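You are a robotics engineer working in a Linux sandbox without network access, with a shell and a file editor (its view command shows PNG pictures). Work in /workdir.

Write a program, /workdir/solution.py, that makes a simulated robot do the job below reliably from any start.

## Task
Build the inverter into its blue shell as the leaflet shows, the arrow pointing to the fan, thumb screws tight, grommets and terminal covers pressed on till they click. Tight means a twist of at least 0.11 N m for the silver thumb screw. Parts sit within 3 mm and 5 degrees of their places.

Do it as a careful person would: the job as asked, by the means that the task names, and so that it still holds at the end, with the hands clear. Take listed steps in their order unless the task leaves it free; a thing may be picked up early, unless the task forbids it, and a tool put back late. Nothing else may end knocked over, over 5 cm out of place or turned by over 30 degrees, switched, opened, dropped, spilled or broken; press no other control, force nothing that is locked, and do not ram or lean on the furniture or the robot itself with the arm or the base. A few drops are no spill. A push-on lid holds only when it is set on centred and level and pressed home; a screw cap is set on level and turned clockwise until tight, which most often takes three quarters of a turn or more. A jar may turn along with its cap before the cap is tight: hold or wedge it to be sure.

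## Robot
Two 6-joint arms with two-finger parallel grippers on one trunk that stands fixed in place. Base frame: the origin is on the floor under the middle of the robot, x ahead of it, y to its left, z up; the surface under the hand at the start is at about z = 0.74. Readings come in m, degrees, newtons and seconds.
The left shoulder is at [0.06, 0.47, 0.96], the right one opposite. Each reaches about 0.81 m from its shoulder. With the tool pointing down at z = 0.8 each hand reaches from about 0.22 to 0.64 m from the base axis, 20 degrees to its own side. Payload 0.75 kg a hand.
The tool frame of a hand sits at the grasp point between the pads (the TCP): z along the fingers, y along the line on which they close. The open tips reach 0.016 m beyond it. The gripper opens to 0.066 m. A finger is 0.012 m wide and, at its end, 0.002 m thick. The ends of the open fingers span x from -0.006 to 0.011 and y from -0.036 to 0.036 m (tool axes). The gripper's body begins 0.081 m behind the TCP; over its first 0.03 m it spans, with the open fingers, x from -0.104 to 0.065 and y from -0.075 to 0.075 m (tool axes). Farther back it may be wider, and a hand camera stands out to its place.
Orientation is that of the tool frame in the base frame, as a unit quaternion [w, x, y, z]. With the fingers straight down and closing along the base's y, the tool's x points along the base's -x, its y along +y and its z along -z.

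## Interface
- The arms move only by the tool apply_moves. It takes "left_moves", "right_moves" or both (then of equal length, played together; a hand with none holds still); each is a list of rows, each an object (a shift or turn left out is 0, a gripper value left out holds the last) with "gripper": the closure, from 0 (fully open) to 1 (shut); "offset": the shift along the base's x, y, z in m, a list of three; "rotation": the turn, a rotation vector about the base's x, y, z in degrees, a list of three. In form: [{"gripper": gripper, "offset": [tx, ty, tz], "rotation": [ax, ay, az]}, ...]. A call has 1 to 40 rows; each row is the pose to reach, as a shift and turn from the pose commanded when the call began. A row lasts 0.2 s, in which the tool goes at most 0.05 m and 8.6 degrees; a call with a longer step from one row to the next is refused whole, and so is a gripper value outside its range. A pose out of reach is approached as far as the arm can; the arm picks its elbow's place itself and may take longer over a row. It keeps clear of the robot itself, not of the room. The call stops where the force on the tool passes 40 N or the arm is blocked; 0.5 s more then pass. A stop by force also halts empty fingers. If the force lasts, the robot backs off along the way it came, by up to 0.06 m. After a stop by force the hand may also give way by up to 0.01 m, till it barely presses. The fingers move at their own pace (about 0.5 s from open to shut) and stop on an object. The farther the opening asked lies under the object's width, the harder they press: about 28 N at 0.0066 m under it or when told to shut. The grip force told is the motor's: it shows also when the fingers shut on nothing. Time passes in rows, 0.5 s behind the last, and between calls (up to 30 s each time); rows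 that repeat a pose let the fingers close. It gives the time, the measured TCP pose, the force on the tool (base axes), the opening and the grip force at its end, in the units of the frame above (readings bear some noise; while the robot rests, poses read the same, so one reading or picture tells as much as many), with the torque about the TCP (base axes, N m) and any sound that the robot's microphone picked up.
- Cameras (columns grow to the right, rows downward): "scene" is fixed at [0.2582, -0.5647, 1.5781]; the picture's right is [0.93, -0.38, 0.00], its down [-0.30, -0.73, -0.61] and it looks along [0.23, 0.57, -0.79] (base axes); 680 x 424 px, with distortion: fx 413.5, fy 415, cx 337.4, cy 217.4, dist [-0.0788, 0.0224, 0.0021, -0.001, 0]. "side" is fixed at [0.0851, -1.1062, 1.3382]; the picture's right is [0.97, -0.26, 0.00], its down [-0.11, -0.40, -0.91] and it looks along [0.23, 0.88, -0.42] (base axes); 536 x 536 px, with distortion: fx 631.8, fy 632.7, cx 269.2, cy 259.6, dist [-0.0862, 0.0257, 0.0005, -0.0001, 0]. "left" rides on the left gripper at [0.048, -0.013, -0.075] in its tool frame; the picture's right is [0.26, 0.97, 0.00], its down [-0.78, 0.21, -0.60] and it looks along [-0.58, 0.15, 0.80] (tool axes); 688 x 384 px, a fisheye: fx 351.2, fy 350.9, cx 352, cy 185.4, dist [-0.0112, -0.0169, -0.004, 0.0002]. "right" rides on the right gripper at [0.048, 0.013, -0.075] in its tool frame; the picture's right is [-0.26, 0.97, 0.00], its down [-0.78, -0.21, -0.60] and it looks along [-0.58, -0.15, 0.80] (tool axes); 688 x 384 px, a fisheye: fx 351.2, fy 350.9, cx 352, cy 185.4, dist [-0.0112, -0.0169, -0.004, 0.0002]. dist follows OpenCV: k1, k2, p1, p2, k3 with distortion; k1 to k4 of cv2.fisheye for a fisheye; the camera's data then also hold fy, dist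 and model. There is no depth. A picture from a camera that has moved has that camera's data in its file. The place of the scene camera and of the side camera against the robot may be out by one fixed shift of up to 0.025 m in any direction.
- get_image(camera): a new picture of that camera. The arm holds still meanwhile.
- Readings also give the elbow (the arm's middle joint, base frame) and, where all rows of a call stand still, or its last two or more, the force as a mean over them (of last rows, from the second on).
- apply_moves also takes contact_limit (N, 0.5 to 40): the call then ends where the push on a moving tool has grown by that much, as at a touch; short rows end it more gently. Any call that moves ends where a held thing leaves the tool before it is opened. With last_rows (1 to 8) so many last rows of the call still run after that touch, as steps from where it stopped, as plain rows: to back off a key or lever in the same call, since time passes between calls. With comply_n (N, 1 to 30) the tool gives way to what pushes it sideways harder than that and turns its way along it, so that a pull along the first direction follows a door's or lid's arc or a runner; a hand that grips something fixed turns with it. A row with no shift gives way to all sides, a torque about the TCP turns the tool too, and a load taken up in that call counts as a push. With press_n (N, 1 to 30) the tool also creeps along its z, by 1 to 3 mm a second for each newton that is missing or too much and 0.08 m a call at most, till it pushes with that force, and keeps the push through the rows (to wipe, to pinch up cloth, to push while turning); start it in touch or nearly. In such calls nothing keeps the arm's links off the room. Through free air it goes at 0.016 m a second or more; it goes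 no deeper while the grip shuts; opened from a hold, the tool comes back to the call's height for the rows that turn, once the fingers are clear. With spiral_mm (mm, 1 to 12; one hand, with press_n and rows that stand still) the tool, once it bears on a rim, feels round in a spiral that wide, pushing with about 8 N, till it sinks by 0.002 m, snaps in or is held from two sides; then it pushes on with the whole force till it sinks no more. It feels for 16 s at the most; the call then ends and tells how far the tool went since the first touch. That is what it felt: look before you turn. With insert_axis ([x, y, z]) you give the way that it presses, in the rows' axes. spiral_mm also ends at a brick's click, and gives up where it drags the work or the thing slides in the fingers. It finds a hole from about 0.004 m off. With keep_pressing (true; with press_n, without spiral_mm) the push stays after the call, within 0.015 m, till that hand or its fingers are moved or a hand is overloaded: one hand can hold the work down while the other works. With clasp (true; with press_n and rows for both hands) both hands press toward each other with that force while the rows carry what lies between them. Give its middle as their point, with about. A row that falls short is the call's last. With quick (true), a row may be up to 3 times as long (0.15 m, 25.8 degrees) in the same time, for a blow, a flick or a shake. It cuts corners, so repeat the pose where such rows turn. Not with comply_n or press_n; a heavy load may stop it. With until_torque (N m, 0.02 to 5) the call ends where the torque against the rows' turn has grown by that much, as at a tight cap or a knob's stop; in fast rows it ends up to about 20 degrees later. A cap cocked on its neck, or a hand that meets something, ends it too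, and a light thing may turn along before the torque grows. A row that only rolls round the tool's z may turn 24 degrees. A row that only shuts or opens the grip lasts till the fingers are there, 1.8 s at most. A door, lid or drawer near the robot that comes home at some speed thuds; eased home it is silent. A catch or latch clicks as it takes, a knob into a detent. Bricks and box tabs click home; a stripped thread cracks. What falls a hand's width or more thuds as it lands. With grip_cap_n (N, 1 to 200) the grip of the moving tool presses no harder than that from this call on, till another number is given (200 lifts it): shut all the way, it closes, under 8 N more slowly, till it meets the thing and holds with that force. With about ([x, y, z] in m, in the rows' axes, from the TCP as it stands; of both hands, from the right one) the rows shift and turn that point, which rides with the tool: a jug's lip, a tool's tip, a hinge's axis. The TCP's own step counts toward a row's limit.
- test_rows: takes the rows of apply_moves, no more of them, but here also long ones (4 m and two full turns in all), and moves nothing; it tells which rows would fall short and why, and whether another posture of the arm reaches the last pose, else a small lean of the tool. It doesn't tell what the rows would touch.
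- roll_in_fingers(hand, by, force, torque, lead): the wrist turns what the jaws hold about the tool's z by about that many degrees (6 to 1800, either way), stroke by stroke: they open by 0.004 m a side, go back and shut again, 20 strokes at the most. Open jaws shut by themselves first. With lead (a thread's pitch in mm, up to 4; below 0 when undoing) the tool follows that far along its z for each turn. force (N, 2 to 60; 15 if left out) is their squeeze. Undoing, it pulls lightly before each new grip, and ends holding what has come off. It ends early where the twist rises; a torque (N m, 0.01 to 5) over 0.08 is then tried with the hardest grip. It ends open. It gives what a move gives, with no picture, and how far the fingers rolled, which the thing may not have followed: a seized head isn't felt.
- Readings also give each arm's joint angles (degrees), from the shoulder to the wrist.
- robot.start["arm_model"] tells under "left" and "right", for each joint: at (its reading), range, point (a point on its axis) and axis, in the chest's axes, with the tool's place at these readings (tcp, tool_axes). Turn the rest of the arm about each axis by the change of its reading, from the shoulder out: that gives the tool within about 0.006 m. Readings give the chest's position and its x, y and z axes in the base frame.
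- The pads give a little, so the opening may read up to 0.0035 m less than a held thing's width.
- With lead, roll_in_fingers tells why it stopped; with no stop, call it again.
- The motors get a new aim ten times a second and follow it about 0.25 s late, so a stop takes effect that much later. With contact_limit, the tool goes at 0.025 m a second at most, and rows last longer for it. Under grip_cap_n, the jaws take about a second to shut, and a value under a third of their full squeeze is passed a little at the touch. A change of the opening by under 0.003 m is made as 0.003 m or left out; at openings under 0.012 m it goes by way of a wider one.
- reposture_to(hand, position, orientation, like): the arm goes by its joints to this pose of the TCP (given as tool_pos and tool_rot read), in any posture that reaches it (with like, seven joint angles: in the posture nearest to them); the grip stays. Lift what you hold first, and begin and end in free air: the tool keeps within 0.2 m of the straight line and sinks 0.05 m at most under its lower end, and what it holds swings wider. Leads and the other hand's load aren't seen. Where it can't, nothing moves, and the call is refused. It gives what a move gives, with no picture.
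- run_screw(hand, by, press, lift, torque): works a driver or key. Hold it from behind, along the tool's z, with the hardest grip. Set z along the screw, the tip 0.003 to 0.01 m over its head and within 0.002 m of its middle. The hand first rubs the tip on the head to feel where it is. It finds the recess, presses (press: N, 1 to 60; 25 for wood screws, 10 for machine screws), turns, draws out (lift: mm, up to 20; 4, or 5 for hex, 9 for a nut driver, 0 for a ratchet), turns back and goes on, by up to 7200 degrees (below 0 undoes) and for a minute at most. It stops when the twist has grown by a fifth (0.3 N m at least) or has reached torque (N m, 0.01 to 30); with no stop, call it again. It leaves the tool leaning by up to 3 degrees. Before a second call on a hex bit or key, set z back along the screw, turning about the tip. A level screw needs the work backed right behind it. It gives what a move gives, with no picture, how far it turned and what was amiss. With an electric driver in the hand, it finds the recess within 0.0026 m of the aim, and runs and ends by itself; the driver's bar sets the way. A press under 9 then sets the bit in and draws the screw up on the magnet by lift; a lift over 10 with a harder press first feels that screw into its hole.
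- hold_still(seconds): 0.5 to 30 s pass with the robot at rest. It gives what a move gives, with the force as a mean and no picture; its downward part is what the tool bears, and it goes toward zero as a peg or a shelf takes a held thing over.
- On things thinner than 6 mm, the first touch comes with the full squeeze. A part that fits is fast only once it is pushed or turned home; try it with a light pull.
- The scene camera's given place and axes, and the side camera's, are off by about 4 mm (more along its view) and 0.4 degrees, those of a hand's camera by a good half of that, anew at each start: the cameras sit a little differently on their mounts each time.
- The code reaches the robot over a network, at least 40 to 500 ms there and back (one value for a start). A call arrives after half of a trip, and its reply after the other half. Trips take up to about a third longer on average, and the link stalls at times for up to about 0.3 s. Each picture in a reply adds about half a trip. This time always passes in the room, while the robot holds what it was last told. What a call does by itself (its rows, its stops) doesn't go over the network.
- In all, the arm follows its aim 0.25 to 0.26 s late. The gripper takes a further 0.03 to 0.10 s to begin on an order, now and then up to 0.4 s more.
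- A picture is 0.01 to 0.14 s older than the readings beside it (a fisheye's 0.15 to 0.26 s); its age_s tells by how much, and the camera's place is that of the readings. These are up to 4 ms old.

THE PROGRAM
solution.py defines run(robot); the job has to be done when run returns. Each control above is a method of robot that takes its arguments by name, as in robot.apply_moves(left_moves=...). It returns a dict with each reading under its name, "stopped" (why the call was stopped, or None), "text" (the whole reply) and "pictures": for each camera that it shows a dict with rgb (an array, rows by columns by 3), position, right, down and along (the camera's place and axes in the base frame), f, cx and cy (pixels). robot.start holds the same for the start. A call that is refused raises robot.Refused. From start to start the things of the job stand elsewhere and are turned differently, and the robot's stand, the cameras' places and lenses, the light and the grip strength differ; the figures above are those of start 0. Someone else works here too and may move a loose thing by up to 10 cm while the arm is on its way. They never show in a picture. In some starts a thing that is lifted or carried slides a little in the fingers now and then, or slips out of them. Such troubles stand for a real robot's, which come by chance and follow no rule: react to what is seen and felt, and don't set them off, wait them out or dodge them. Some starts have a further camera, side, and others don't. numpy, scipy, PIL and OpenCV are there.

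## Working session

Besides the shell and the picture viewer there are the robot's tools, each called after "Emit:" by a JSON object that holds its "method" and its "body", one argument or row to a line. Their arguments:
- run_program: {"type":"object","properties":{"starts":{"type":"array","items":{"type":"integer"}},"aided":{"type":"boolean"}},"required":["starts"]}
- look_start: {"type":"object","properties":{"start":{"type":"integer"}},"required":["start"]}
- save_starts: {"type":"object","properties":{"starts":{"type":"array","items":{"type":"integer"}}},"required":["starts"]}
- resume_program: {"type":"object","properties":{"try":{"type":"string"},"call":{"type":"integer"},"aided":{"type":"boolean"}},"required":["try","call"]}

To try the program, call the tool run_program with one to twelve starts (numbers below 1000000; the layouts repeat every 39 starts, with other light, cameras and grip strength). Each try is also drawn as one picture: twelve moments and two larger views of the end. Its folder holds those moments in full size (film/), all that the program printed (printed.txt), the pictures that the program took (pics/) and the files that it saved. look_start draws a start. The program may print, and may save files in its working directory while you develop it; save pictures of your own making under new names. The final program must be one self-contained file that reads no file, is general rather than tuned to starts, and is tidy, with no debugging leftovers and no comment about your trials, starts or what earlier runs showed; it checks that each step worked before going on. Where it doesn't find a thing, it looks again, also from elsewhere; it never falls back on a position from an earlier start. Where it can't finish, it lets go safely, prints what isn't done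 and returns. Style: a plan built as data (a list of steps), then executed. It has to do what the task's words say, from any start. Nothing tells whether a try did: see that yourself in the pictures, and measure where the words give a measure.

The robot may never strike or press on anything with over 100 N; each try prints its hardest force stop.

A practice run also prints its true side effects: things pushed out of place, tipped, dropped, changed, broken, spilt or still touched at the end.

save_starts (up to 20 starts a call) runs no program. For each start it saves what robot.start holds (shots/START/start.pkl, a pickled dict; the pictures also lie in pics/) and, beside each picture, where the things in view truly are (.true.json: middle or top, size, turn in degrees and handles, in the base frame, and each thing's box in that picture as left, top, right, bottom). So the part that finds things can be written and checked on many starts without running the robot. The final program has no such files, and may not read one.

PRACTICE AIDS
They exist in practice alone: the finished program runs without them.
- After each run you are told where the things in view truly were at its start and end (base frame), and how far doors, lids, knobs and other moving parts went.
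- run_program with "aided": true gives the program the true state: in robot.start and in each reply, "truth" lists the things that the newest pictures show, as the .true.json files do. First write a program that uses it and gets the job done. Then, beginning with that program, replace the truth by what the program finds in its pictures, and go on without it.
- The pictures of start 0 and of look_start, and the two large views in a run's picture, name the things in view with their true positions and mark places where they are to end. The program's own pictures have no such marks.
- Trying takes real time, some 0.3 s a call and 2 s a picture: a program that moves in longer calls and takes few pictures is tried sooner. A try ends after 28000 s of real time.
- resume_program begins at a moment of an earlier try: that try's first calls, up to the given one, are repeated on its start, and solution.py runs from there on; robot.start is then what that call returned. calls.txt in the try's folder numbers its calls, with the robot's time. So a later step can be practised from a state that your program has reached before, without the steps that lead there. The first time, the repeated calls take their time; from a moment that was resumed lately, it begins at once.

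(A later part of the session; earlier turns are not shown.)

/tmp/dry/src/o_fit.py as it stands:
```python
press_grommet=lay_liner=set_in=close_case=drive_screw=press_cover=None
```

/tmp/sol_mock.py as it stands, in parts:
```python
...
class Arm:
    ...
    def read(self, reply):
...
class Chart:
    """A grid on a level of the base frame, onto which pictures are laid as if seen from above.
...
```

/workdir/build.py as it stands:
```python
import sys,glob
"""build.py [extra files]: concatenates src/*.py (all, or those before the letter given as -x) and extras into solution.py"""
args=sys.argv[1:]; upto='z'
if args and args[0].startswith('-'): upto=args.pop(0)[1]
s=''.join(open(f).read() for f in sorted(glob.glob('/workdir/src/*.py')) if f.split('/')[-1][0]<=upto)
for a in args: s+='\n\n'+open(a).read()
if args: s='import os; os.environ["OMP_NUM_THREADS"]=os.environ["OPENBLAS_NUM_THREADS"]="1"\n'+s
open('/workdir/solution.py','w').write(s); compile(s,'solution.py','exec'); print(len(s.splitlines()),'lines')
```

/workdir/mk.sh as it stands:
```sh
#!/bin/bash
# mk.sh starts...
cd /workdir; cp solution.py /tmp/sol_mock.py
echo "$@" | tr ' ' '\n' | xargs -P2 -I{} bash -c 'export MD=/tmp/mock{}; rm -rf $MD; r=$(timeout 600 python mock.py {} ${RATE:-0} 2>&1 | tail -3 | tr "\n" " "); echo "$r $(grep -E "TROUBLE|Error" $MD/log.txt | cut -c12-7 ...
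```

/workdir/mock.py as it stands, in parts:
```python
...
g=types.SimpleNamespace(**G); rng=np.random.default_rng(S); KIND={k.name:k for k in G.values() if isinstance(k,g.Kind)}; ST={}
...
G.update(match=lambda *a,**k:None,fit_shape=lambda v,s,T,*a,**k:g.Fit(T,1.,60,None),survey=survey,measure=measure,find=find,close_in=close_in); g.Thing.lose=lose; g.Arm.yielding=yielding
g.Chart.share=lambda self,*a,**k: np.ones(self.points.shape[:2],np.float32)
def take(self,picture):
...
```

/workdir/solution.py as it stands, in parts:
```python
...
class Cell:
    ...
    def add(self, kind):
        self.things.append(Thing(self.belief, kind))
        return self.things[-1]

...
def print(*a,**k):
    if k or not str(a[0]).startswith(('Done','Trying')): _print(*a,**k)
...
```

```bash
cd /workdir && cat src/n_skill.py
```

```text
# ---------------------------------------------------------------- picking up and putting down

TIPS = pose(PINCH) @ turn(X, 180)
SHORT = 0.0025  # how far above an entry a part is lined up


def sight(cell, arm, thing):
    """Observe a thing that ought to be in view, and give it up for lost if it is not."""
    view = cell.observe(arm, thing)
    if thing.rest and thing.kind is not LOWER and thing not in view.fits:
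        as_it_lies = thing.rest._replace(T=pose((0, 0, thing.pose[2, 3] - TABLE), thing.pose[:3, :3]), turns=1)
        found = match([view], thing.shape, [as_it_lies], thing.middle)
        if found and found.score > thing.kind.sure:
            thing.lie(found.T, thing.rest, 3, 4)
            cell.measure_in(view, [thing], [thing])
    upset = thing.rest and thing.rest.T[2, 2] < 0.8
    glinting = thing.kind is SCREW and upset and Chart(thing.pose[:3, 3], 0.005, MM).share([view], "silver").mean() > 0.5
    if not (glinting or set(cell.riders(thing)) & set(view.fits)):
        thing.lose()
        raise Trouble("the %s is not where it was" % thing.name)


def close_in(cell, leg):
    """Bring the open fingers round a thing and shut them. On the pad, they must stay above the heat sink."""
    arm, thing, grasp = leg.arm, leg.thing, leg.grasp
    perched = thing.kind is PAD and thing.middle[2] > TABLE + 0.04
    thing.respin(inv(thing.pose) @ leg.pick if thing.kind.sides > 1 else np.eye(4))

    def goal(short):
        return shift(z=0.0016 * perched) @ thing.pose @ grasp.T @ shift(z=-short)

    planned = goal(0)
    cell.attempt = arm, planned
    cell.travel(arm, goal(0.04), grasp.opening)
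    for short, pace in ((0.015, 0.025), (0, 0.006)):
        sight(cell, arm, thing)
        if max(np.divide(gap_between(planned, goal(0)), (0.012, 14))) > 1:
            cell.miss(thing)
            raise Trouble("the %s lies otherwise than it seemed" % thing.name)
        arm.glide(goal(short), pace=pace, free=short > 0)
    near = arm.settle(goal(0) @ TIPS, TIPS, (1.0, 1.0, 0.6 if grasp.width < 2 or thing.kind is PAD else 0.8, 1.5, 1.5, 1.5), tries=8) < 7
    if near:
        arm.grip(0)
    if not (near and holds(arm, grasp)):
        arm.grip(grasp.opening)
        arm.draw_back(0.04)
        thing.loosen(thing.play())
        cell.miss(thing)
        raise Trouble("the fingers did not shut on the %s as they should" % thing.name)


def holds(arm, grasp):
    return min(grasp.width - 2, 0.85 * grasp.width - 1) < arm.gap < grasp.width + 1.2 if grasp.width else arm.gap > 2


def grasped(leg):
    """A part's pose in the tool frame once the fingers have shut on it and drawn it between them."""
    pinch = leg.grasp.T @ pose(PINCH)
    slid = twist(inv(leg.thing.pose @ pinch) @ leg.arm.tool.pose @ pose(PINCH)) * (1, 0, 1, 0, 1, 0)
    return pose(PINCH) @ inv(untwist(slid)) @ inv(pinch)


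def pick(cell, leg):
    """Take hold of a thing and lift it."""
    if leg.opener:
        return retilt(cell, leg)
    close_in(cell, leg)
    lift(cell, leg)


def lift(cell, leg):
    arm, thing, held = leg.arm, leg.thing, grasped(leg)
    spread = doubt([2, 0.4, 2], [1, 1.2, 1]) if thing.kind is SCREW else doubt([1.2, 0.4, 1.2], [1.5, 3, 1.5])
    thing.put(arm.tool, held, carried(inv(held) @ pose(PINCH), spread))
    arm.load, arm.leg, arm.busy, thing.haunts, thing.misses = thing, leg, True, [thing.middle], 0
    arm.glide(pose(thing.kind.rise * Z if thing.rest else 0.03 * thing.pose[:3, 2]) @ arm.tool.pose, pace=0.012, free=False)
    if thing.kind.small:
        arm.draw_back(0.02)
    check_load(cell, arm)


def check_load(cell, arm, *doubted, alone=False):
    """Observe, and make sure that the hand still holds its part. The liner is too thin to show in the fingers' gap."""
    thing = arm.load
    view = cell.observe(arm, *doubted, only=[thing] * alone)
    gone = thing.kind is LINER and thing not in view.fits and np.percentile(Chart(thing.middle, 0.025, MM).share([view], "pale"), 80) < 0.4
    if gone or not holds(arm, arm.leg.grasp):
        arm.drop()
        raise Trouble("the %s has left the fingers" % thing.name)
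    return view


class Berth:
    """A held part and the place that it is going to. The z of `upright`, in the part's frame, is the way out of that place."""

    def __init__(self, cell, leg):
        self.cell, self.arm, self.thing, self.site, self.lean = cell, leg.arm, leg.thing, leg.site, np.eye(4)
        self.host, self.entry, self.place, self.opening = leg.site.host, leg.site.entry, leg.place, leg.grasp.opening
        self.leg, self.clicked = leg, False
        self.upright = pose(R=(self.host.pose @ self.place)[:3, :3].T) if leg.site.rest and leg.site.rest.lying else np.eye(4)

    @property
    def lead(self):
        return self.thing.T @ self.upright @ self.entry.lead

    @property
    def target(self):
        return self.host.pose @ self.place @ self.upright

    @property
    def axis(self):
        return self.target[:3, 2]

    @property
    def off(self):
        """The part's twist from its place."""
        return twist(inv(self.target @ self.lean) @ self.thing.pose @ self.upright)

    def goal(self, height):
        """The tool's pose with the part that far out of its place."""
        return self.target @ shift(z=height) @ self.lean @ inv(self.thing.T @ self.upright)

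    def look(self):
        """Measure the load, and what is round it unless that would upset the aim at a hole."""
        return check_load(self.cell, self.arm, self.cell.one(LOWER), alone=self.entry.hole is not None)

    def peek(self, points, share, height, stride, allowed=lambda T: True):
        """Observe from a height over the place, as far aside as it takes for the hand to leave a share of some points in sight."""
        arm, thing, last, over = self.arm, self.thing, self.arm.view, self.goal(height)

        def shows(T):
            camera = inv(T @ arm.camera.T)
            seen = in_sight(last, apply(camera, points), [(last.fingers, camera @ T), (thing.shape, camera @ T @ thing.T)])
            return seen.mean() >= share and allowed(T)

        steps = sorted(itertools.product(np.arange(-6, 7) * stride, repeat=2), key=norm)
        arm.glide(next(filter(shows, (pose((*step, 0)) @ over for step in steps)), over), pace=0.012)
        return check_load(self.cell, arm, self.cell.one(LOWER))

    def approach(self):
        """Bring the part over its place. Before a seat, make sure of the case, if need be by looking past the part."""
        cell, arm, case, height = self.cell, self.arm, self.cell.one(LOWER), self.entry.heights[0] + self.entry.hover

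        def easy(T):
            return (effort(arm, T) < effort(arm, arm.tool.pose) + 1.5
                    and room(hand(arm.gap) + [(self.thing.shape, self.thing.T)], T, cell.scenery([self.thing])) > 0.008)

        cell.attempt = arm, self.goal(0)
        cell.travel(arm, self.goal(height))
        if case in check_load(cell, arm, case).fits or self.site.seat is None:
            return
        miss = self.peek(apply(case.pose, case.shape.footprint[::4]), 0.22, height, 0.022, easy).missed.get(case)
        if miss and miss.seen > 100 and miss.cover < 0.22:
            raise Trouble("the case is not where it was")
        arm.glide(self.goal(height), pace=0.012)

    def find_hole(self, view):
        """The pose of the mouth of the entry's hole, if that shows in a picture."""
        fit = fit_shape(view, self.entry.hole, self.host.pose @ self.place, doubt([2, 2, 0.01], 0.01), (10, 6, 4, 2, 2))
        return fit.T @ pose(self.entry.hole.middle) if fit.cover > 0.7 else None

    def touch_down(self):
        """Stand the part's tip beside the entry's hole, which tells how far it stands out of the fingers."""
        arm, belief, hole = self.arm, self.cell.belief, self.entry.hole
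        top = (hole.middle - self.entry.lead[:3, 3])[2] if hole else self.entry.heights[0]
        self.lean = pose(0.006 * self.place[0, :3])
        arm.glide(self.goal(top + 0.005), pace=0.012)
        last = np.inf
        for height in top + np.arange(1, -10, -2) * MM:
            arm.glide(self.goal(height), pace=0.003, free=False)
            sunk, last = last - self.off[2], self.off[2]
            if last > height + 0.003 and sunk < 0.0008:
                slope = self.thing.slope(self.host)[2:3]
                belief.learn(slope, slope @ belief.P @ slope.T + (0.2 * MM) ** 2, [top - last], 0)
                arm.glide(self.goal(top + 0.008), pace=0.004, free=False)
                return
        raise Trouble("the %s meets nothing where it should" % self.thing.name)

    def aim(self):
        """Look at the entry's hole from where the hand does not hide it, and move the place to where it shows."""
        arm, thing = self.arm, self.thing
        view = self.peek(apply(self.host.pose @ self.place, self.entry.hole.rim * (2, 2, 1)), 1, self.entry.heights[0] + 0.014, 0.004)
        if thing not in view.fits or angle_between((arm.leg.grasp.T @ thing.T)[:3, 2], Z) > 8:
            raise Trouble("the %s has turned in the fingers" % thing.name)
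        mouth = self.find_hole(view)
        if mouth is None:
            raise Trouble("the hole for the %s is not to be seen" % thing.name)
        bore = find_bore(view, mouth, (self.host.pose @ self.site.seat)[:3, 3])
        mouth = mouth @ pose(bore * min(1.0, 0.5 + 0.3 * MM / (norm(bore) + 1e-6)))
        self.place = inv(self.host.pose) @ mouth @ pose(-self.entry.hole.middle)

    def enter(self, height):
        """Line the part up over a height at which it may catch, and take it a little way past."""
        arm = self.arm
        arm.glide(self.goal(height + 0.006), pace=0.012, free=height == self.entry.heights[0])
        if self.off[2] > height + 0.016:
            self.back_out()
            raise Trouble("something is in the way of the %s" % self.thing.name)
        for good_enough in (np.inf,) if self.entry is FLAT_ENTRY else (0, 2, np.inf):
            self.look()
            if arm.settle(self.goal(height) @ self.lead, self.lead, self.entry.slack, SHORT) < good_enough:
                break
        arm.advance(self.lead, min(SHORT + 0.003, self.off[2] + 0.001))

    def rub(self, force, reach):
        self.arm.rub(self.goal(self.off[2] - 0.0015), self.lead, force, reach * MM)

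    def sink(self, depth):
        """Ease the part down to a height, rubbing it free where it catches. Tells whether it got there."""
        rubs, stride = 0, 0.003
        for _ in range(15):
            height = max(depth, self.off[2] - stride)
            if self.off[2] > max(depth, 0) + 0.001:
                self.arm.glide(self.goal(height), pace=0.003, free=False)
            if height > depth and self.off[2] < height + stride / 2:
                stride = 0.008
                continue
            if height == depth or rubs % 2:
                self.look()
            if self.off[2] < max(depth, 0) + (0.0012 + self.entry.give * min(rubs, 3) if self.entry.rubs else 0.0035):
                return True
            if rubs == len(self.entry.rubs):
                break
            self.rub(*self.entry.rubs[rubs])
            rubs, stride = rubs + 1, 0.004
        return False

    def back_out(self):
        self.arm.glide(self.goal(self.entry.heights[0] + 0.012), pace=0.006, free=False)

    def work_in(self):
        """Take the part past each height at which it may catch, and down as far as it goes freely.

        The tip of a small part is hidden from the camera, so it is also tried to either side along the fingers' faces.
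        """
        heights = self.entry.heights
        for aside in (0, 1.1, -1.1, 0, 2.2, -2.2) if self.thing.kind.small else (0, 0, 0):
            self.lean = shift(y=aside * MM)
            if self.entry.hole:
                self.aim()
            for height, stop in zip(heights, [h + 0.006 for h in heights[1:]] + [self.entry.depth]):
                self.enter(height)
                if not self.sink(stop):
                    break
            else:
                return
            self.back_out()
        raise Trouble("the %s does not go in" % self.thing.name)

    def insert(self):
        self.approach()
        self.work_in()

    def release(self, opening=None):
        """Open the fingers, and take the part to stay where it is, or to drop flat if it leans."""
        arm, thing, rest = self.arm, self.thing, self.site.rest
        arm.relax()
        arm.grip(opening or self.opening)
        arm.unload()
        if rest:
            thing.lie(self.host.pose @ self.place, rest, 3, 5)
        else:
            off = self.off * ((0, 0, self.off[2] > 0, 0, 0, 0) if thing.kind.small else (0.5, 0.5, 0, 0, 0, 0.5))
            thing.put(self.host, self.place @ untwist(off * (self.lean[2, 2] == 1)), 0)
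            thing.loosen(thing.play())
        thing.rest, thing.seat, thing.berth, self.lean = rest, self.site.seat, self, np.eye(4)
        self.cell.one(LOWER).loosen(self.cell.one(LOWER).leeway([0.7, 0.7, 0], [0, 0, 0.4]))

    def let_go(self, opening=None):
        self.release(opening)
        self.arm.draw_back(0.05 if self.thing.kind is LINER else 0.035)

    def seen(self):
        """Whether the part shows about where it was let go, from here or else from other sides."""
        cell, thing = self.cell, self.thing
        view = cell.observe(self.arm, thing)
        for astray in (0, 1):
            if thing not in view.fits:
                thing.loosen(astray * thing.leeway([3, 3, 5], 5))
                view = cell.look_at(thing.middle, 0.14 + 0.8 * thing.shape.radius, thing, unlike=view)
        return thing in view.fits

    def confirm(self):
        if not self.seen():
            self.thing.lose()
            raise Trouble("the %s is not to be seen in its place" % self.thing.name)

    def seated(self):
        """Whether the part is in its seat. The liner or a small part that was given up for lost may have been found there again."""
        thing, self.lean = self.thing, np.eye(4)
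        slack = (0.005, 0.005, 0.02) if thing.kind.small else (0.02, 0.008, 0.005) if thing.kind is LINER else None
        if slack and thing.rest and self.axis @ thing.pose[:3, 2] > 0.9 and norm(self.off[:3] / slack) < 1:
            thing.put(self.host, self.place, thing.leeway([1, 1, 4], [2, 2, 0]))
            thing.rest, thing.seat = None, self.site.seat
        return thing.seat is not None

    @property
    def home(self):
        """Whether the part is believed to sit in its place."""
        if self.thing.kind.small:
            return abs(self.off[2]) < (0.003 if self.thing.kind is SCREW else 0.0013)
        return norm(self.off[:3] * (1, 1, 0.8)) < (0.0023 if self.thing.kind is PAD else 0.0028) and np.degrees(norm(self.off[3:])) < 4.5


def anchored(leg):
    """The leg with its place told in the frame of the site's host, so that it follows what is learnt of the host."""
    return leg._replace(place=inv(leg.site.host.pose) @ leg.place)


def put_down(cell, leg):
    """Leave a held part at a site where it rests. One that may roll is looked for anew."""
    berth = Berth(cell, leg)
    berth.insert()
    berth.let_go()
    if leg.site.rest.lying or not berth.seen():
        leg.thing.lose()
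        if not seek(cell, leg.thing):
            raise Trouble("the %s is nowhere to be seen" % leg.thing.name)


def shift_part(cell, leg):
    leg = anchored(leg)
    pick(cell, leg)
    put_down(cell, leg)


def retilt(cell, leg):
    """Take an end with one tilt, and change that. It cannot stand alone, so it stands on the bench between the slack fingers."""
    arm, thing, grasps = leg.arm, leg.thing, [leg.opener, leg.grasp]
    scenery, poses = cell.scenery([thing]), level_poses(np.arange(0.3, 0.6, 0.025), np.arange(-0.4, 0.41, 0.025), range(0, 360, 15))
    poses = poses[Floor(scenery + cell.bounds).clearance(thing.shape, poses) > 0.02]
    costs = reach_costs(cell, grasps, poses)[:, cell.arms.index(arm)].sum(axis=1) + strides(poses, leg.pick) / 5
    roomy_ones = (poses[k] for k in np.argsort(costs)[:400] if costs[k] < NEVER and sum(crowding(g, poses[k], scenery) for g in grasps) < 0.5)
    if (at := next(roomy_ones, None)) is None:
        raise NoWay("there is no room to stand the %s" % thing.name)
    first = leg._replace(grasp=leg.opener, opener=None, site=Site(at, 0, cell.bench, FLAT_ENTRY, thing.rest), place=at)
    pick(cell, first)
    berth = Berth(cell, first)
    berth.insert()
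    at = levelled(thing.pose)
    berth.release(leg.grasp.width + 4)
    try:
        thing.lie(at, thing.rest, 1, 1)
        arm.glide(at @ leg.grasp.T, pace=0.012, free=False)
        arm.settle(at @ leg.grasp.T @ TIPS, TIPS, (1.5, 1.5, 1.5, 2, 2, 2), tries=4)
    finally:
        arm.grip(0)
        lift(cell, leg)


def fetch(cell, step):
    """Get a part for a step into the hand that can build it in, by way of other sites if need be. Returns the last leg."""
    parts, host, case = loose(cell, step.kind), cell.one(step.host), cell.one(LOWER)
    for _ in range(8):
        sites = resting_sites(cell, parts)
        goals = [Site(host.pose @ (seat if host is case else inv(host.seat) @ seat), np.inf, host, step.entry, None, seat)
                 for seat in free_seats(cell, step)]
        prices = np.r_[np.full(len(sites), np.inf), finishing(cell, step, np.array([goal.T for goal in goals]))]
        _, legs = Relay(cell, parts, sites + goals, step.slants).way(prices)
        if not legs:
            if not (step.kind.small and any(set_aside(cell, part, case.pose[None], True) for part in parts)):
                break
        elif len(legs) == 1:
            leg = anchored(legs[0])
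            pick(cell, leg)
            return leg
        elif blocking := [t for t in strewn(cell) if step.kind is UPPER and under(t.middle[None], legs[0].place[None], 0.025).any()]:
            if not set_aside(cell, blocking[0], np.array([case.pose, legs[0].place])):
                break
        else:
            shift_part(cell, legs[0])
            parts = [legs[0].thing]
    for part in parts:
        cell.miss(part)
    raise NoWay("there is no way to bring the %s" % step.kind.name)


def rough_grasps(cell, thing):
    """The best few rough grasps on a thing that lies on its side where no proper grasp can be had."""
    if not (thing.rest and thing.rest.lying) or np.isfinite(Relay(cell, [thing], []).holds(vetted=True)).any():
        return []
    costs = Relay(cell, [thing], [], grasps=thing.kind.rough_grasps).holds(vetted=True).min(axis=0)
    return [thing.kind.rough_grasps[k] for k in np.argsort(costs)[:8] if np.isfinite(costs[k])]


def set_aside(cell, thing, sweep, roughly=False):
    """Take a small part out of the way of the case, best to where both hands reach it. Tells whether there was a way."""
    sites = [site for site in resting_sites(cell, [thing]) if not roughly or site.rest.lying]
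    grasps = rough_grasps(cell, thing) if roughly else thing.kind.grasps
    if not (sites and grasps):
        return False
    points, proper = np.array([site.T[:3, 3] for site in sites]), Relay(cell, [thing], sites)
    reach = np.minimum(np.minimum.reduceat(proper.cost.min(axis=2), proper.first)[1:], 3).sum(axis=1) / 2
    prices = proper.fees[1:] + reach + under(points, sweep, 0.07).any(axis=0)
    prices[in_the_way(cell, points, sweep).any(axis=0)] = np.inf
    _, legs = (Relay(cell, [thing], sites, grasps=grasps) if roughly else proper).way(prices)
    if legs:
        shift_part(cell, legs[0])
    return bool(legs) or not roughly and set_aside(cell, thing, sweep, True)


def locate_case(cell):
    """Look at the whole case. Its edges alone do not tell if it has shifted far along itself."""
    case = cell.one(LOWER)
    view, riders = cell.look_at(case.middle, 0.25, case), cell.riders(case)
    rests = [case.rest._replace(T=turn(Z, heading(case.pose[:3, 0]) + angle), turns=1) for angle in range(-24, 25, 6)]
    if found := match([view], joined(riders), rests, case.middle, cell.scenery(riders)[:-1]):
        old, new = (fit_shape(view, case.shape, T, doubt([6, 6, 0.3], [0.15, 0.15, 5]), (20, 14, 10, 6, 4, 2, 2)) for T in (case.pose, found.T))
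        if new.cover > old.cover and max(np.divide(gap_between(new.T, case.pose), (0.006, 5))) > 1:
            case.lie(levelled(new.T), case.rest, 3, 3)
            cell.measure_in(view, riders, [case])
    if not set(riders) & set(view.fits):
        case.lose()
        raise Trouble("the case is not where it was")


def slide(cell, move):
    """Drag the case along the bench."""
    arm, case, grasp = move.leg.arm, move.leg.thing, move.leg.grasp
    close_in(cell, move.leg)
    try:
        for stop in [*move.sweep[3:-2:3], move.leg.place, move.leg.place]:
            if max(np.divide(gap_between(case.pose, stop), (0.005, 4))) > 1:
                hold = inv(levelled(case.pose)) @ levelled(arm.tool.pose @ inv(grasp.T)) @ grasp.T
                pull = arm.yielding(3.5 * unit((stop @ hold - arm.tool.pose)[:3, 3] * (1, 1, 0)) - 1.5 * Z, PINCH)
                arm.play([aim + pull for aim in arm.aims_for(arm.line(stop @ hold, 0.012))[:-1]])
                arm.relax()
                case.lie(levelled(arm.tool.pose @ inv(hold)), case.rest, 3, 3)
                cell.observe(arm, case)
    finally:
        arm.grip(grasp.opening)
        case.loosen(case.leeway([1.5, 1.5, 0], [0, 0, 1]))
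        arm.draw_back(0.05)
    locate_case(cell)


def stand_case(cell, stances, steps):
    """Move the case, as far as that helps, to where the hands reach what comes next. Small parts are kept clear of it."""
    case, stuck, trifles = cell.one(LOWER), [], 0
    for _ in range(20):
        move = stances.move(steps, stuck)
        trifles += bool(move and strides(case.pose, move.leg.place) < 0.15)
        if trifles > 2 and move and strides(case.pose, move.leg.place) < 0.15:
            move = None
        sweep = move.sweep if move else case.pose[None]
        later = [t for t in strewn(cell) if move or t.kind is not steps[0].kind]
        blocking = [t for t in later if t not in stuck and in_the_way(cell, t.middle[None], sweep).any()]
        if blocking:
            stuck += [] if set_aside(cell, blocking[0], sweep) else blocking[:1]
        elif move is None:
            return
        elif move.leg.site.entry:
            shift_part(cell, move.leg)
        else:
            slide(cell, move)
```

```bash
cd /workdir && python - <<'E'
s=open('mock.py').read()
s=s.replace("g.Chart.share=lambda self,*a,**k: np.ones(self.points.shape[:2],np.float32)",
"""RIB=[1,1,1,1,1,1,1,1]
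def share(self,*a,**k):
    f=sys._getframe(); v=1
    while f:
        if f.f_code.co_name=='pale': z=f.f_locals['z']; v=1 if z==4 else (RIB.pop() if RIB else 0) if z>10 else 0
        f=f.f_back
    return np.full(self.points.shape[:2],v,np.float32)
g.Chart.share=share""")
open('mock.py','w').write(s)
E
timeout 500 ./mk.sh 12 26 2>&1 | tail -30
```

```text
mock 26: robot 2066 s, real 77 s   6 ('the left hand was stopped by chance',) @ play < wind < tighten 4 ('the right hand was stopped by chance',) @ play < wind < tighte 
mock 12: robot 1863 s, real 90 s   2 ('the left hand was stopped by chance',) @ play < wind < tighten 3 ('the right hand was stopped by chance',) @ play < wind < tighte 
```

```bash
cd /workdir && cat src/o_fit.py src/p_plan.py src/q_run.py
```

```text
# ---------------------------------------------------------------- building parts in

LINER_LEAN = shift(y=-0.034) @ turn(X, 6) @ shift(y=0.034)  # leaves room for a finger between the liner and the wall
GRIP_PUSH, POKE_PUSH = 25, 60  # N, as asked for; a part slips in the fingers beyond the first
LID_HOLE = Face(2.6, 0, hole=True)
HEAD = shift(z=0.01) @ turn(X, 180)
STROKE, LAST_STROKE = 280, 100  # degrees
FIRM, TIGHT = 0.05, 0.125  # N m: the rise of the twist that ends a stroke, and what a screw must bear
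PITCH = 0.5 * MM


def set_in(berth):
    berth.insert()
    berth.let_go()


def slide_in(berth):
    """There is little room for the fingers to open beside the board."""
    berth.insert()
    berth.let_go(berth.leg.grasp.width + 8)


def lay_pad(berth):
    """Nothing guides the pad, so it is trued just over its place."""
    berth.insert()
    for allowed in (0.5, 0.7, 0.9):
        if norm(berth.off[:2]) > allowed * MM:
            berth.arm.settle(berth.goal(0.0007) @ berth.lead, berth.lead, (0.35, 0.35, 0.8, 2, 1.5, 1), tries=6)
            berth.look()
    berth.let_go()


def check_fit(berth):
    """A part that does not sit right counts as loose again."""
    berth.confirm()
    if not berth.home:
        berth.thing.seat = None
        raise Trouble("the %s does not sit right" % berth.thing.name)


def review(cell, thing):
    """Check once more on a part that lies loose in its seat."""
    thing.loosen(thing.leeway([3, 3, 0], [0, 0, 4]))
    thing.berth.arm = cell.look_at(thing.middle, 0.17, thing).arm
    check_fit(thing.berth)


def wipe(berth, along):
    """Push the liner to and fro with the shut fingertips, along one of its axes."""
    cell, ways = berth.cell, LINER.pokes
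    costs = reach_costs(cell, ways, berth.target) + [[arm is not berth.arm] for arm in cell.arms]
    costs += [crowding(way, shift(z=0.004) @ berth.target, cell.scenery([berth.thing])) for way in ways]
    side, k = np.unravel_index(costs.argmin(), costs.shape)
    arm = berth.arm = cell.arms[side]

    def touch(aside, height):
        return berth.target @ pose((aside * along + height * Z) * MM) @ ways[k].T

    cell.travel(arm, touch(0, 20), 0)
    cell.observe(arm, berth.thing)
    arm.glide(touch(0, 0), pace=0.006, free=False)
    path = [arm.reach(touch(aside, 0)) for aside in (0, *range(0, 14, 2), *range(14, -14, -2), -14, -12, -10)]
    arm.play(np.array(arm.aims_for(path)) + arm.yielding(-4 * Z, PINCH))
    berth.thing.loosen(berth.thing.play())
    arm.draw_back(0.05)


def lay_liner(berth):
    berth.lean = LINER_LEAN
    berth.approach()
    berth.enter(berth.entry.heights[0])
    berth.arm.glide(berth.goal(-0.001), pace=0.003, free=False)
    berth.let_go(5)


def bed_liner(berth):
    """Wipe the liner off the ledges beside it, and off a rib if an end lies on one. Its paint must show on the floor, and only there."""
    cell, liner, case = berth.cell, berth.thing, berth.host

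    def pale(xs, ys, z):
        return [Chart(apply(case.pose, np.array([x, y, z]) * MM), MM, MM).share(views, "pale").mean() for x in xs for y in ys]

    for _ in range(3):
        wipe(berth, Y)
        views = [cell.look_at(apply(case.pose, (x, 0, 0)), 0.2, liner) for x in (-0.03, 0.03)]
        floor, ledges = pale((-60, 0, 60), (-12, 12), 4), pale((-60, -20, 20, 60), (-40.5, 40.5), 4.9)
        if np.median(floor) < 0.5 or max(ledges) > 0.5:
            break
        if max(pale((-86.3, 86.3), (-24, -8, 8, 24), 10.1)) < 0.5:
            liner.put(case, berth.place, doubt(0, 0))
            liner.watched = False
            return
        wipe(berth, X)
    liner.lose()
    raise Trouble("the liner does not lie flat in the shell")


def lid_offsets(cell):
    """How far the upper shell's holes lie off their posts at two opposite corners, in the case's axes."""
    case, offsets = cell.one(LOWER), []
    for a in (1, -1):
        for b in (a, -a, a):
            post = shift(a * 0.101, b * 0.0375, 0.0609)
            with suppress(Blind):
                view = cell.look_at((case.pose @ post)[:3, 3], 0.14, cell.one(UPPER))
                fit = fit_shape(view, LID_HOLE, case.pose @ post, doubt([2, 2, 0.01], 0.01), (10, 6, 4, 2, 2))
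                if fit.cover > 0.7:
                    expected = apply(inv(fit.T), (case.pose @ post)[:3, 3]) * (1, 1, 0)
                    bore = find_bore(view, fit.T, (case.pose @ post)[:3, 3])
                    offsets.append(-expected - 0.7 * (bore - expected) * (norm(bore - expected) < 1.5 * MM))
                    break
        else:
            raise Trouble("the upper shell's holes are not to be seen")
    return np.array(offsets)


def true_lid(berth):
    """Shift the upper shell until its holes are over the posts. From here on, both shells are measured as one."""
    cell, lid, case = berth.cell, berth.thing, berth.cell.one(LOWER)
    check_fit(berth)
    for allowed in (1.2, 1.4, 1.7, 2.1):
        offsets = lid_offsets(cell)
        off, worst = np.r_[offsets.mean(axis=0), 0, 0, (offsets[0] - offsets[1])[1] / 0.202], np.linalg.norm(offsets, axis=1).max()
        lid.put(case, untwist(off) @ berth.place, doubt([0.3, 0.3, 0.2], [0.3, 0.1, 0.15]))
        if worst < allowed * MM:
            break
        if worst > 3.3 * MM or allowed == 2.1:
            lid.seat = None
            raise Trouble("the upper shell's holes are off the posts")
        arm, grasp = berth.arm, berth.leg.grasp
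        close_in(cell, berth.leg._replace(pick=lid.pose))
        try:
            lid.T = untwist(off) @ berth.place
            arm.settle(case.pose @ shift(z=0.001) @ berth.place, grasped(berth.leg), (0.3, 0.3, 1.0, 1.5, 0.4, 0.2), tries=12)
            arm.relax()
        finally:
            arm.grip(grasp.opening)
            arm.draw_back(0.035)
            lid.put(case, berth.place, lid.play())
    lid.put(case, lid.T, doubt(0, 0))
    case.shape = joined([case, lid])
    for thing in cell.riders(cell.one(BOARD)) + [lid]:
        thing.watched = False


# ---- push fits

@contextmanager
def steadied(berth, T, gap):
    """Have the other hand hold the case if a push from the tool pose T would slide it. Yields how to brace it."""
    cell, helper, case = berth.cell, berth.arm.partner, berth.cell.one(LOWER)
    if not berth.entry.level:
        yield lambda force: None
        return
    if (grasp := steadying(cell, berth.arm, T, gap)[1]) is None:
        raise NoWay("the %s hand cannot hold the case" % helper.side)
    close_in(cell, Leg(case, helper, grasp, case.pose, None, None))
    try:
        hold = helper.lead(helper.q, 0)
        yield lambda force: helper.play([hold + helper.yielding(0.8 * force * berth.axis - min(force, 10) * Z, PINCH)] * 2)
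    finally:
        helper.relax()
        helper.grip(grasp.opening)
        helper.draw_back(0.04)


def press(berth, home, point, most, brace, highest=np.inf):
    """Push a point of the tool towards where it is in the pose `home`, harder and harder, until the part clicks.

    Tells whether it got below the height `highest`; if a light push does not do that, no harder one is tried.
    A part that gets far beyond its place has missed it.
    """
    arm, axis, lowest = berth.arm, berth.axis, -0.011

    def height():
        return axis @ (apply(arm.tool.pose, point) - apply(home, point))

    def push(force, rows):
        aim = arm.lead(arm.reach(pose(height() * axis) @ home), 0) + arm.yielding(-force * axis, point)
        arm.play(aim + arm.tremor(pose(point), 0.5 * MM, rows))

    with suppress(Stopped):
        for force in (8, *range(15, most + 1, 5)):
            brace(force)
            push(force, 4)
            astray = height() < lowest or force > 8 and height() > highest
            if arm.clicked or arm.partner.clicked or astray or norm(arm.force) > 35:
                break
        for share in (0.5, 0):
            push(share * force, 0)
            brace(share * force)
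    berth.clicked = arm.clicked or arm.partner.clicked
    return berth.clicked or lowest < height() < highest


def push_on(berth):
    """Line a part up, and push it on as far as the grip can."""
    berth.approach()
    if not berth.entry.level:
        berth.touch_down()
    berth.arm.clicked = berth.arm.partner.clicked = False
    with steadied(berth, berth.goal(0), berth.opening) as brace:
        for _ in range(2):
            berth.work_in()
            if press(berth, berth.goal(0), berth.lead[:3, 3], GRIP_PUSH, brace, berth.entry.depth + 0.0025):
                berth.release()
                break
            berth.back_out()
        else:
            raise Trouble("the %s does not go in" % berth.thing.name)
    berth.arm.draw_back(0.035)


def poke(berth):
    """Press on a part's end with the shut fingertips."""
    cell, thing = berth.cell, berth.thing
    places, ways = thing.kind.alike(berth.place), thing.kind.pokes
    costs = reach_costs(cell, ways, berth.host.pose @ places)
    costs[:, 1 - cell.arms.index(berth.arm)] += np.inf if berth.entry.level else 1
    vetted = set()
    while (best := np.unravel_index(costs.argmin(), costs.shape)) not in vetted:
        vetted.add(best)
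        at, way = berth.host.pose @ places[best[0]], ways[best[2]]
        costs[best] += crowding(way, at, cell.scenery([thing]), 0.02 * berth.axis)
        if berth.entry.level and np.isfinite(costs[best]):
            costs[best] += steadying(cell, berth.arm, at @ way.T, 0)[0] / 2
    if np.isinf(costs[best]):
        raise NoWay("no hand can press on the %s" % thing.name)
    k, side, way = best
    arm, home = cell.arms[side], places[k] @ ways[way].T
    spot = inv(ways[way].T) @ shift(z=thing.kind.shape.high[2])

    def goal(short):
        return pose((berth.off[2] + short) * berth.axis) @ berth.host.pose @ home

    berth.arm, arm.busy = arm, True
    cell.travel(arm, goal(0.012) @ shift(z=-0.02), 0)
    with steadied(berth, goal(0), 0) as brace:
        cell.observe(arm, thing)
        arm.glide(goal(0.006), pace=0.012)
        cell.observe(arm, thing)
        arm.settle(goal(0) @ spot, spot, (1, 1, 1.2, 3, 3, 9), SHORT, tries=5)
        arm.advance(spot, SHORT + MM)
        press(berth, berth.host.pose @ home, spot[:3, 3], POKE_PUSH, brace)
        arm.glide(pose(0.015 * berth.axis) @ arm.tool.pose, pace=0.006, free=False)
    thing.loosen(doubt([0, 0, 4], 0))
    arm.spoilt += [] if berth.clicked else [goal(0)]
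    arm.unload()
    arm.draw_back(0.03)
    arm.grip(30)


def press_home(berth):
    """A part is home once it has clicked, or if three of the hardest pushes have left it in its place."""
    for _ in range(3):
        if not berth.clicked:
            berth.confirm()
            poke(berth)
    if berth.clicked:
        berth.thing.put(berth.host, berth.place, doubt(0.3, [1, 1, 0]))
        berth.cell.observe(berth.arm)
    else:
        berth.confirm()
        if not berth.home:
            raise Trouble("the %s has not clicked" % berth.thing.name)


# ---- screws

def wind(arm, angle):
    """Turn what the fingers hold clockwise, pressing down lightly. Tells whether it grew firm on the way."""
    start = arm.lead(arm.q, 0) + arm.yielding(-2 * Z, PINCH)
    arm.play([start])
    with suppress(Stopped):
        arm.play([start + arm.clockwise * angle] * 3, until_torque=FIRM)
    arm.relax()
    return not arm.aim_known


def bears_twist(arm):
    """Have the wrist try what the fingers hold with the full twist. Tells whether it stood that.

    That leaves the fingers wide open, perhaps with one behind a fin, so the hand rises before they close.
    """
    arm.read(arm.robot.roll_in_fingers(hand=arm.side, by=120, force=30, torque=TIGHT, lead=PITCH / MM))
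    stood = "rose to the torque" in arm.reply["text"]
    arm.lose_aim()
    arm.draw_back(0.025)
    return stood


def take_head(berth, angle):
    """Wind the open hand back for a stroke, centre it on the screw and shut it. Returns how far it may turn."""
    arm = berth.arm
    arm.regain_aim()
    arm.play([np.r_[arm.aim[:5], -arm.chain.sense * angle / 2]] * 2)
    berth.cell.observe(arm)
    if gap_between(arm.tool.pose, twirl(berth, arm.tool.pose))[0] > 0.008:
        arm.glide(twirl(berth, arm.tool.pose) @ shift(z=-0.002), pace=0.006)
    arm.settle(twirl(berth, arm.tool.pose) @ HEAD, HEAD, (0.7, 0.8, 0.8, 1.2, 1.2, 10), tries=6)
    arm.grip(0)
    if not holds(arm, TWIRL):
        raise Trouble("the fingers did not shut on the thumb screw")
    return angle / 2 - arm.chain.sense * arm.q[5]


def twirl(berth, like):
    """The tool's pose on the head of a screw in its post, turned about the vertical like another pose."""
    return pose(berth.thing.pose[:3, 3]) @ turn(Z, heading(like[:3, 0])) @ TWIRL.T


def stand_screw(berth):
    """Put a screw into its post, down to the thread."""
    berth.approach()
    berth.touch_down()
    berth.work_in()
    berth.let_go()


def tighten(berth):
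    """Turn a screw, stroke by stroke, until it feels firm and then bears the full twist."""
    cell, screw, firm = berth.cell, berth.thing, False
    poses = spins(pose(screw.pose[:3, 3]), 6) @ TWIRL.T @ shift(z=-0.035)
    costs = np.array([np.minimum(effort(arm, poses), NEVER) + np.isnan(arm.joints_for_all(poses)[:, 0]) for arm in cell.arms])
    side, k = np.unravel_index(costs.argmin(), costs.shape)
    arm = berth.arm = cell.arms[side]
    over = arm.reach(poses[k])
    cell.travel(arm, arm.pose_at(np.r_[over[:5], -arm.chain.sense * STROKE / 2]), TWIRL.opening)
    for short in (0.014, 0.002):
        view = cell.observe(arm, screw)
        if screw not in view.fits and berth.find_hole(view) is not None:
            screw.lose()
            raise Trouble("the thumb screw is not in its hole")
        arm.glide(twirl(berth, arm.tool.pose) @ shift(z=-short), pace=0.006)
    try:
        for _ in range(18):
            angle = take_head(berth, LAST_STROKE if firm else STROKE)
            if firm and bears_twist(arm):
                return
            firm = not firm and wind(arm, angle)
            arm.grip(TWIRL.opening)
            screw.T = screw.T @ shift(z=-np.clip(berth.off[2], 0, PITCH * angle / 360))
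            screw.loosen(doubt([0.25, 0.25, 0.15], 0))
    finally:
        arm.grip(TWIRL.opening)
        arm.draw_back(0.035)
    raise Trouble("the thumb screw does not get tight")


# ---------------------------------------------------------------- the job

@dataclass(eq=False)
class Step:
    """Fill each of the `seats` (poses in the lower shell's frame) with a part of a kind.

    `put` gets the held part into its seat; `secure` makes it fast and checks it.
    `host` is the part that it fits to; `slants` limits the grasp's tilt; it `hides` a part that may have strayed meanwhile;
    `finish` is a grasp that has to be within reach in the seat afterwards. Just before the step, the case may be `light` enough
    to be lifted; `unsteady` is the cost of moving it then, for what lies loose on it.
    """
    text: str
    kind: Kind
    seats: list
    entry: Entry
    put: callable
    secure: callable
    host: Kind = LOWER
    slants: tuple = (-90, 90)
    hides: Kind = None
    finish: Grasp = None
    light: bool = False
    unsteady: float = 0

    @cached_property
    def fitting(self):
        """For each seat: the part's poses in it and the grasps that have room there, with the cost of their crowding."""
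        ways = {id(seat): [(at, k, crowding(grasp, roomy(self.kind, at), built_before(self.kind), self.kind.rise * at[:3, 2]))
                           for at in self.kind.alike(seat)[:self.kind.sides:1 + self.kind.small] for k, grasp in enumerate(self.kind.grasps)
                           if self.slants[0] <= slant(grasp) <= self.slants[1] and (at @ grasp.T)[2, 2] < -0.35] for seat in self.seats}
        return {key: [way for way in found if np.isfinite(way[2])] for key, found in ways.items()}


BOARD_SEAT = shift(z=0.0068)
FAN_SEAT, OUTLET_SEAT = shift(-0.1124, 0, 0.003) @ turn(Z, -90), shift(0.1124, 0, 0.003) @ turn(Z, 90)
END_ENTRY = Entry((0.0266,), 0.04, np.eye(4), (0.35, 0.7, 1.2, 1.5, 0.6, 0.8))
SCREW_ENTRY = Entry((0.0087,), 0.02, shift(z=-0.0175), (0.3, 0.3, 1.2, 1.5, 1.5, 9), ((1, 0.8), (1.5, 1.1), (2, 1.5)),
                    hole=Face(2.6, -7.6, hole=True), depth=0.004, give=0)
COVER_ENTRY = Entry((0.0155,), 0.025, shift(z=-0.0095), (0.4, 0.4, 1.2, 1.5, 1.5, 9), depth=0.008, level=True)
PLAN = [
    Step("press the grommets into the flanges", GROMMET, [shift(a * 0.07, b * 0.061, 0.0128) for a, b in CORNERS],
         Entry((0.0084,), 0.03, shift(z=-0.0127), (0.5, 0.5, 1.2, 2, 2, 9), depth=0.005), push_on, press_home,
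         slants=(-30, 30), light=True),
    Step("lay the liner in the lower shell", LINER, [shift(z=0.003)],
         Entry((0.008,), 0.06, np.eye(4), (0.6, 0.8, 1.2, 1.5, 1, 0.8)), lay_liner, bed_liner, light=True),
    Step("set the circuit board on the liner", BOARD, [BOARD_SEAT],
         Entry((0.023, 0.003), 0.045, np.eye(4), (0.5, 0.7, 1.2, 1, 0.6, 0.5)), set_in, check_fit, light=True),
    Step("lay the thermal pad on the heat sink", PAD, [BOARD_SEAT @ shift(-0.022, 0.0298, 0.049)],
         Entry((0.0,), 0.03, np.eye(4), (0.7, 0.6, 1.2, 2, 1.5, 1.2), rubs=(), depth=0.0015), lay_pad, check_fit, host=BOARD),
    Step("slide the fan end in at the arrow's head", FAN, [FAN_SEAT], END_ENTRY, slide_in, check_fit, unsteady=20),
    Step("slide the outlet end in", OUTLET, [OUTLET_SEAT], END_ENTRY, slide_in, check_fit, unsteady=20),
    Step("put the upper shell on", UPPER, [UPPER_SEAT],
         Entry((0.029, 0), 0.03, np.eye(4), (0.45, 0.35, 1.2, 1, 0.5, 0.25)), set_in, true_lid, hides=PAD, unsteady=20),
    Step("screw the thumb screws tight", SCREW, [UPPER_SEAT @ shift(a * 0.101, b * 0.0375, 0.0385) for a, b in CORNERS],
         SCREW_ENTRY, stand_screw, tighten, slants=(0, 55), finish=TWIRL, unsteady=15),
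] + [
    Step("press the %s on" % kind.name, kind, [FAN_SEAT @ shift(x, -0.0185, 0.042) @ turn(X, 90)], COVER_ENTRY, push_on, press_home,
         host=FAN) for kind, x in ((RED_COVER, 0.0271), (BLACK_COVER, -0.0271))
]


def put_back(cell, arm):
    """Put down the part that a hand holds at the easiest site, or else where it was taken from."""
    leg, thing = arm.leg, arm.load
    relay = Relay(cell, [thing], resting_sites(cell, [thing], at_once=True), grasps=[leg.grasp._replace(T=inv(thing.T))])
    origin = Site(leg.pick, 0, cell.bench, RACK_ENTRY, thing.rest or thing.kind.rests[0])
    for way in itertools.chain(relay.outlets(arm), [leg._replace(site=origin, place=leg.pick)]):
        with suppress(Trouble):
            put_down(cell, anchored(way))
        if arm.load is None:
            return
    arm.drop()


def clear_away(cell):
    """Get both hands empty and out of the way, as far as that can be done."""
    for arm in cell.arms:
        with suppress(Trouble, cell.robot.Refused):
            if arm.load:
                put_back(cell, arm)
        with suppress(Trouble, cell.robot.Refused):
            arm.busy = arm.load is not None
            cell.park(arm)


def find_lost(cell, step, sought):
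    """Look for all that is lost; for what the step can do without, only once."""
    for thing in cell.things:
        needed = thing.kind in (step.kind, LOWER)
        if thing.lost and thing.kind not in HOLDERS and (needed or thing not in sought) and not seek(cell, thing):
            sought.append(thing)
            if needed:
                raise Trouble("the %s is nowhere to be seen" % thing.name)


def carry_out(cell, stances, steps):
    """Do the first of the steps. After a trouble the hands are cleared and the rest of the step is planned anew."""
    step, case, berth, troubles, sought = steps[0], cell.one(LOWER), None, 0, []
    while berth or free_seats(cell, step):
        if step.hides and loose(cell, step.hides):
            carry_out(cell, stances, [other for other in PLAN if other.kind is step.hides] + steps)
        try:
            if troubles and not case.lost:
                with suppress(Trouble):
                    locate_case(cell)
            find_lost(cell, step, sought)
            if not (berth and berth.seated()):
                if not (step.hides and cell.one(step.kind).parent is case):
                    stand_case(cell, stances, steps)
                    for thing in cell.all(step.hides):
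                        review(cell, thing)
                berth = Berth(cell, fetch(cell, step))
                step.put(berth)
            step.secure(berth)
            berth = None
        except (Trouble, cell.robot.Refused) as trouble:
            troubles += 1
            if troubles > 8 + 2 * len(step.seats):
                raise
            print("Trying again to %s: %s." % (step.text, trouble))
            if isinstance(trouble, NoWay):
                stances.barred.append((step, case.pose))
            elif cell.attempt:
                cell.attempt[0].spoilt.append(cell.attempt[1])
            clear_away(cell)
            cell.attempt = None
    for arm in cell.arms:
        arm.spoilt.clear()


def run(robot):
    cell, steps = Cell(robot), list(PLAN)
    try:
        calibrate(cell)
        survey(cell)
        stances = Stances(cell)
        while steps:
            carry_out(cell, stances, steps)
            print("Done:", steps.pop(0).text)
    except (Trouble, robot.Refused) as trouble:
        print("Giving up: %s." % trouble)
    clear_away(cell)
    for step in steps:
        print("Not done:", step.text)
```

```bash
cd /workdir && cp -r src old/src_061 && python build.py && python -m py_compile solution.py && (python -m pyflakes solution.py 2>&1 | head) ; grep -nE "truth|pickle|open\(|imwrite|\.save|TODO|debug|trial|start [0-9]|run [0-9]" solution.py | head; head -40 solution.py; grep -n "print(" solution.py; df -h /workdir | tail -1
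```

```text
3296 lines
python3.13: No module named pyflakes
import itertools
from collections import namedtuple
from contextlib import contextmanager, suppress
from dataclasses import dataclass, replace
from functools import cache, cached_property

import cv2
import numpy as np
from scipy.linalg import block_diag
from scipy.ndimage import gaussian_filter
from scipy.sparse import coo_matrix
from scipy.sparse.csgraph import dijkstra
from scipy.spatial import ConvexHull
from scipy.spatial.transform import Rotation

MM = 0.001
TABLE = 0.74
X, Y, Z = np.eye(3)


class Trouble(Exception):
    """Something went otherwise than planned."""


class Blind(Trouble):
    """No camera can get to see a spot."""


class NoWay(Trouble):
    """The hands cannot get a part to its seat while the case stands as it does."""


class Stopped(Trouble):
    """The robot broke off a move."""


# ---------------------------------------------------------------- poses (4 x 4 matrices)

def pose(p=(0, 0, 0), R=None):
    T = np.eye(4)
205:    def footprint(self):
3272:            print("Trying again to %s: %s." % (step.text, trouble))
3291:            print("Done:", steps.pop(0).text)
3293:        print("Giving up: %s." % trouble)
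3296:        print("Not done:", step.text)
/dev/vda        252G   45G   37G  56% /
```

```bash
cd /workdir && head -5 src/a_geom.py && cat build.py && python - <<'E'
import ast,builtins,collections,re
src=open('solution.py').read(); t=ast.parse(src)
defined=set(dir(builtins)); used=collections.Counter(); attrs=collections.Counter(); top=[]; meths=[]
for n in ast.walk(t):
    if isinstance(n,(ast.FunctionDef,ast.ClassDef)): defined.add(n.name)
    elif isinstance(n,ast.arg): defined.add(n.arg)
    elif isinstance(n,ast.Name):
        if isinstance(n.ctx,ast.Store): defined.add(n.id)
        else: used[n.id]+=1
    elif isinstance(n,ast.alias): defined.add((n.asname or n.name).split('.')[0]); top.append((n.asname or n.name).split('.')[0])
    elif isinstance(n,ast.ExceptHandler) and n.name: defined.add(n.name)
    elif isinstance(n,ast.Attribute) and isinstance(n.ctx,ast.Load): attrs[n.attr]+=1
for n in t.body:
    if isinstance(n,(ast.FunctionDef,ast.ClassDef)): top.append(n.name)
    if isinstance(n,ast.ClassDef): meths+=[m.name for m in n.body if isinstance(m,ast.FunctionDef)]
    if isinstance(n,ast.Assign): top+=[x.id for tg in n.targets for x in ast.walk(tg) if isinstance(x,ast.Name)]
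print('undefined',[u for u in used if u not in defined]); print('unused',[x for x in top if not used[x]]); print('unused methods',[m for m in meths if not attrs[m] and not m.startswith('__')])
print('long',sum(len(l)>160 for l in src.splitlines()))
for i,l in enumerate(src.splitlines(),1):
    if '#' in l and not l.startswith('# ---'): print(i,l[l.index('#'):][:150])
E
```

```text
import itertools
from collections import namedtuple
from contextlib import contextmanager, suppress
from dataclasses import dataclass, replace
from functools import cache, cached_property
import sys,glob
"""build.py [extra files]: concatenates src/*.py (all, or those before the letter given as -x) and extras into solution.py"""
args=sys.argv[1:]; upto='z'
if args and args[0].startswith('-'): upto=args.pop(0)[1]
s=''.join(open(f).read() for f in sorted(glob.glob('/workdir/src/*.py')) if f.split('/')[-1][0]<=upto)
for a in args: s+='\n\n'+open(a).read()
if args: s='import os; os.environ["OMP_NUM_THREADS"]=os.environ["OPENBLAS_NUM_THREADS"]="1"\n'+s
open('/workdir/solution.py','w').write(s); compile(s,'solution.py','exec'); print(len(s.splitlines()),'lines')
undefined []
unused ['POINTING_DOWN', 'run']
unused methods ['on_level', 'attach']
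long 1
350 # in an overexposed spot, the hue is lost
356 # Each paint: its hue (degrees) and how far that may be off, its range of saturation, its range of brightness.
679 # turns: yaws worth trying; rise, lean: doubt in mm, degrees
680 # T: the tool's pose on the part; width (0: unknown), opening in mm
681 # the middle of the fingertips' ends, in the tool frame
774 # on an end that lies flat
776 # a thumb screw on its head, and how such a part can be laid on its side
777 # a thumb screw from above, on the axis of the wrist
1021 # a rim's size is not seen well enough to tell how far away it is
1050 # N m for each degree
1051 # degrees by which each joint slips as it breaks free
1114 # ---- moving
1302 # ---- seeing
1332 # how a held part may slide, in the tool frame
1439 # ---- looking
1506 # ---- moving
1569 # level: how high over the bench the thing's support is
1571 # mm; another table stands at its right
1732 # from a shoulder, at which anything could be taken
1811 # with nothing to lean on, it lies flat
1926 # T: a part's pose there; fee: the cost of a stop there on the way
1927 # pick, place: the part's poses, spun to suit the grasp
1930 # for a hand that cannot lay them quite as they rest
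2171 # sweep: the poses that the case passes through on this leg
2178 # the cost of what cannot be done
2350 # how far above an entry a part is lined up
2806 # leaves room for a finger between the liner and the wall
2807 # N, as asked for; a part slips in the fingers beyond the first
2810 # degrees
2811 # N m: the rise of the twist that ends a stroke, and what a screw must bear
```

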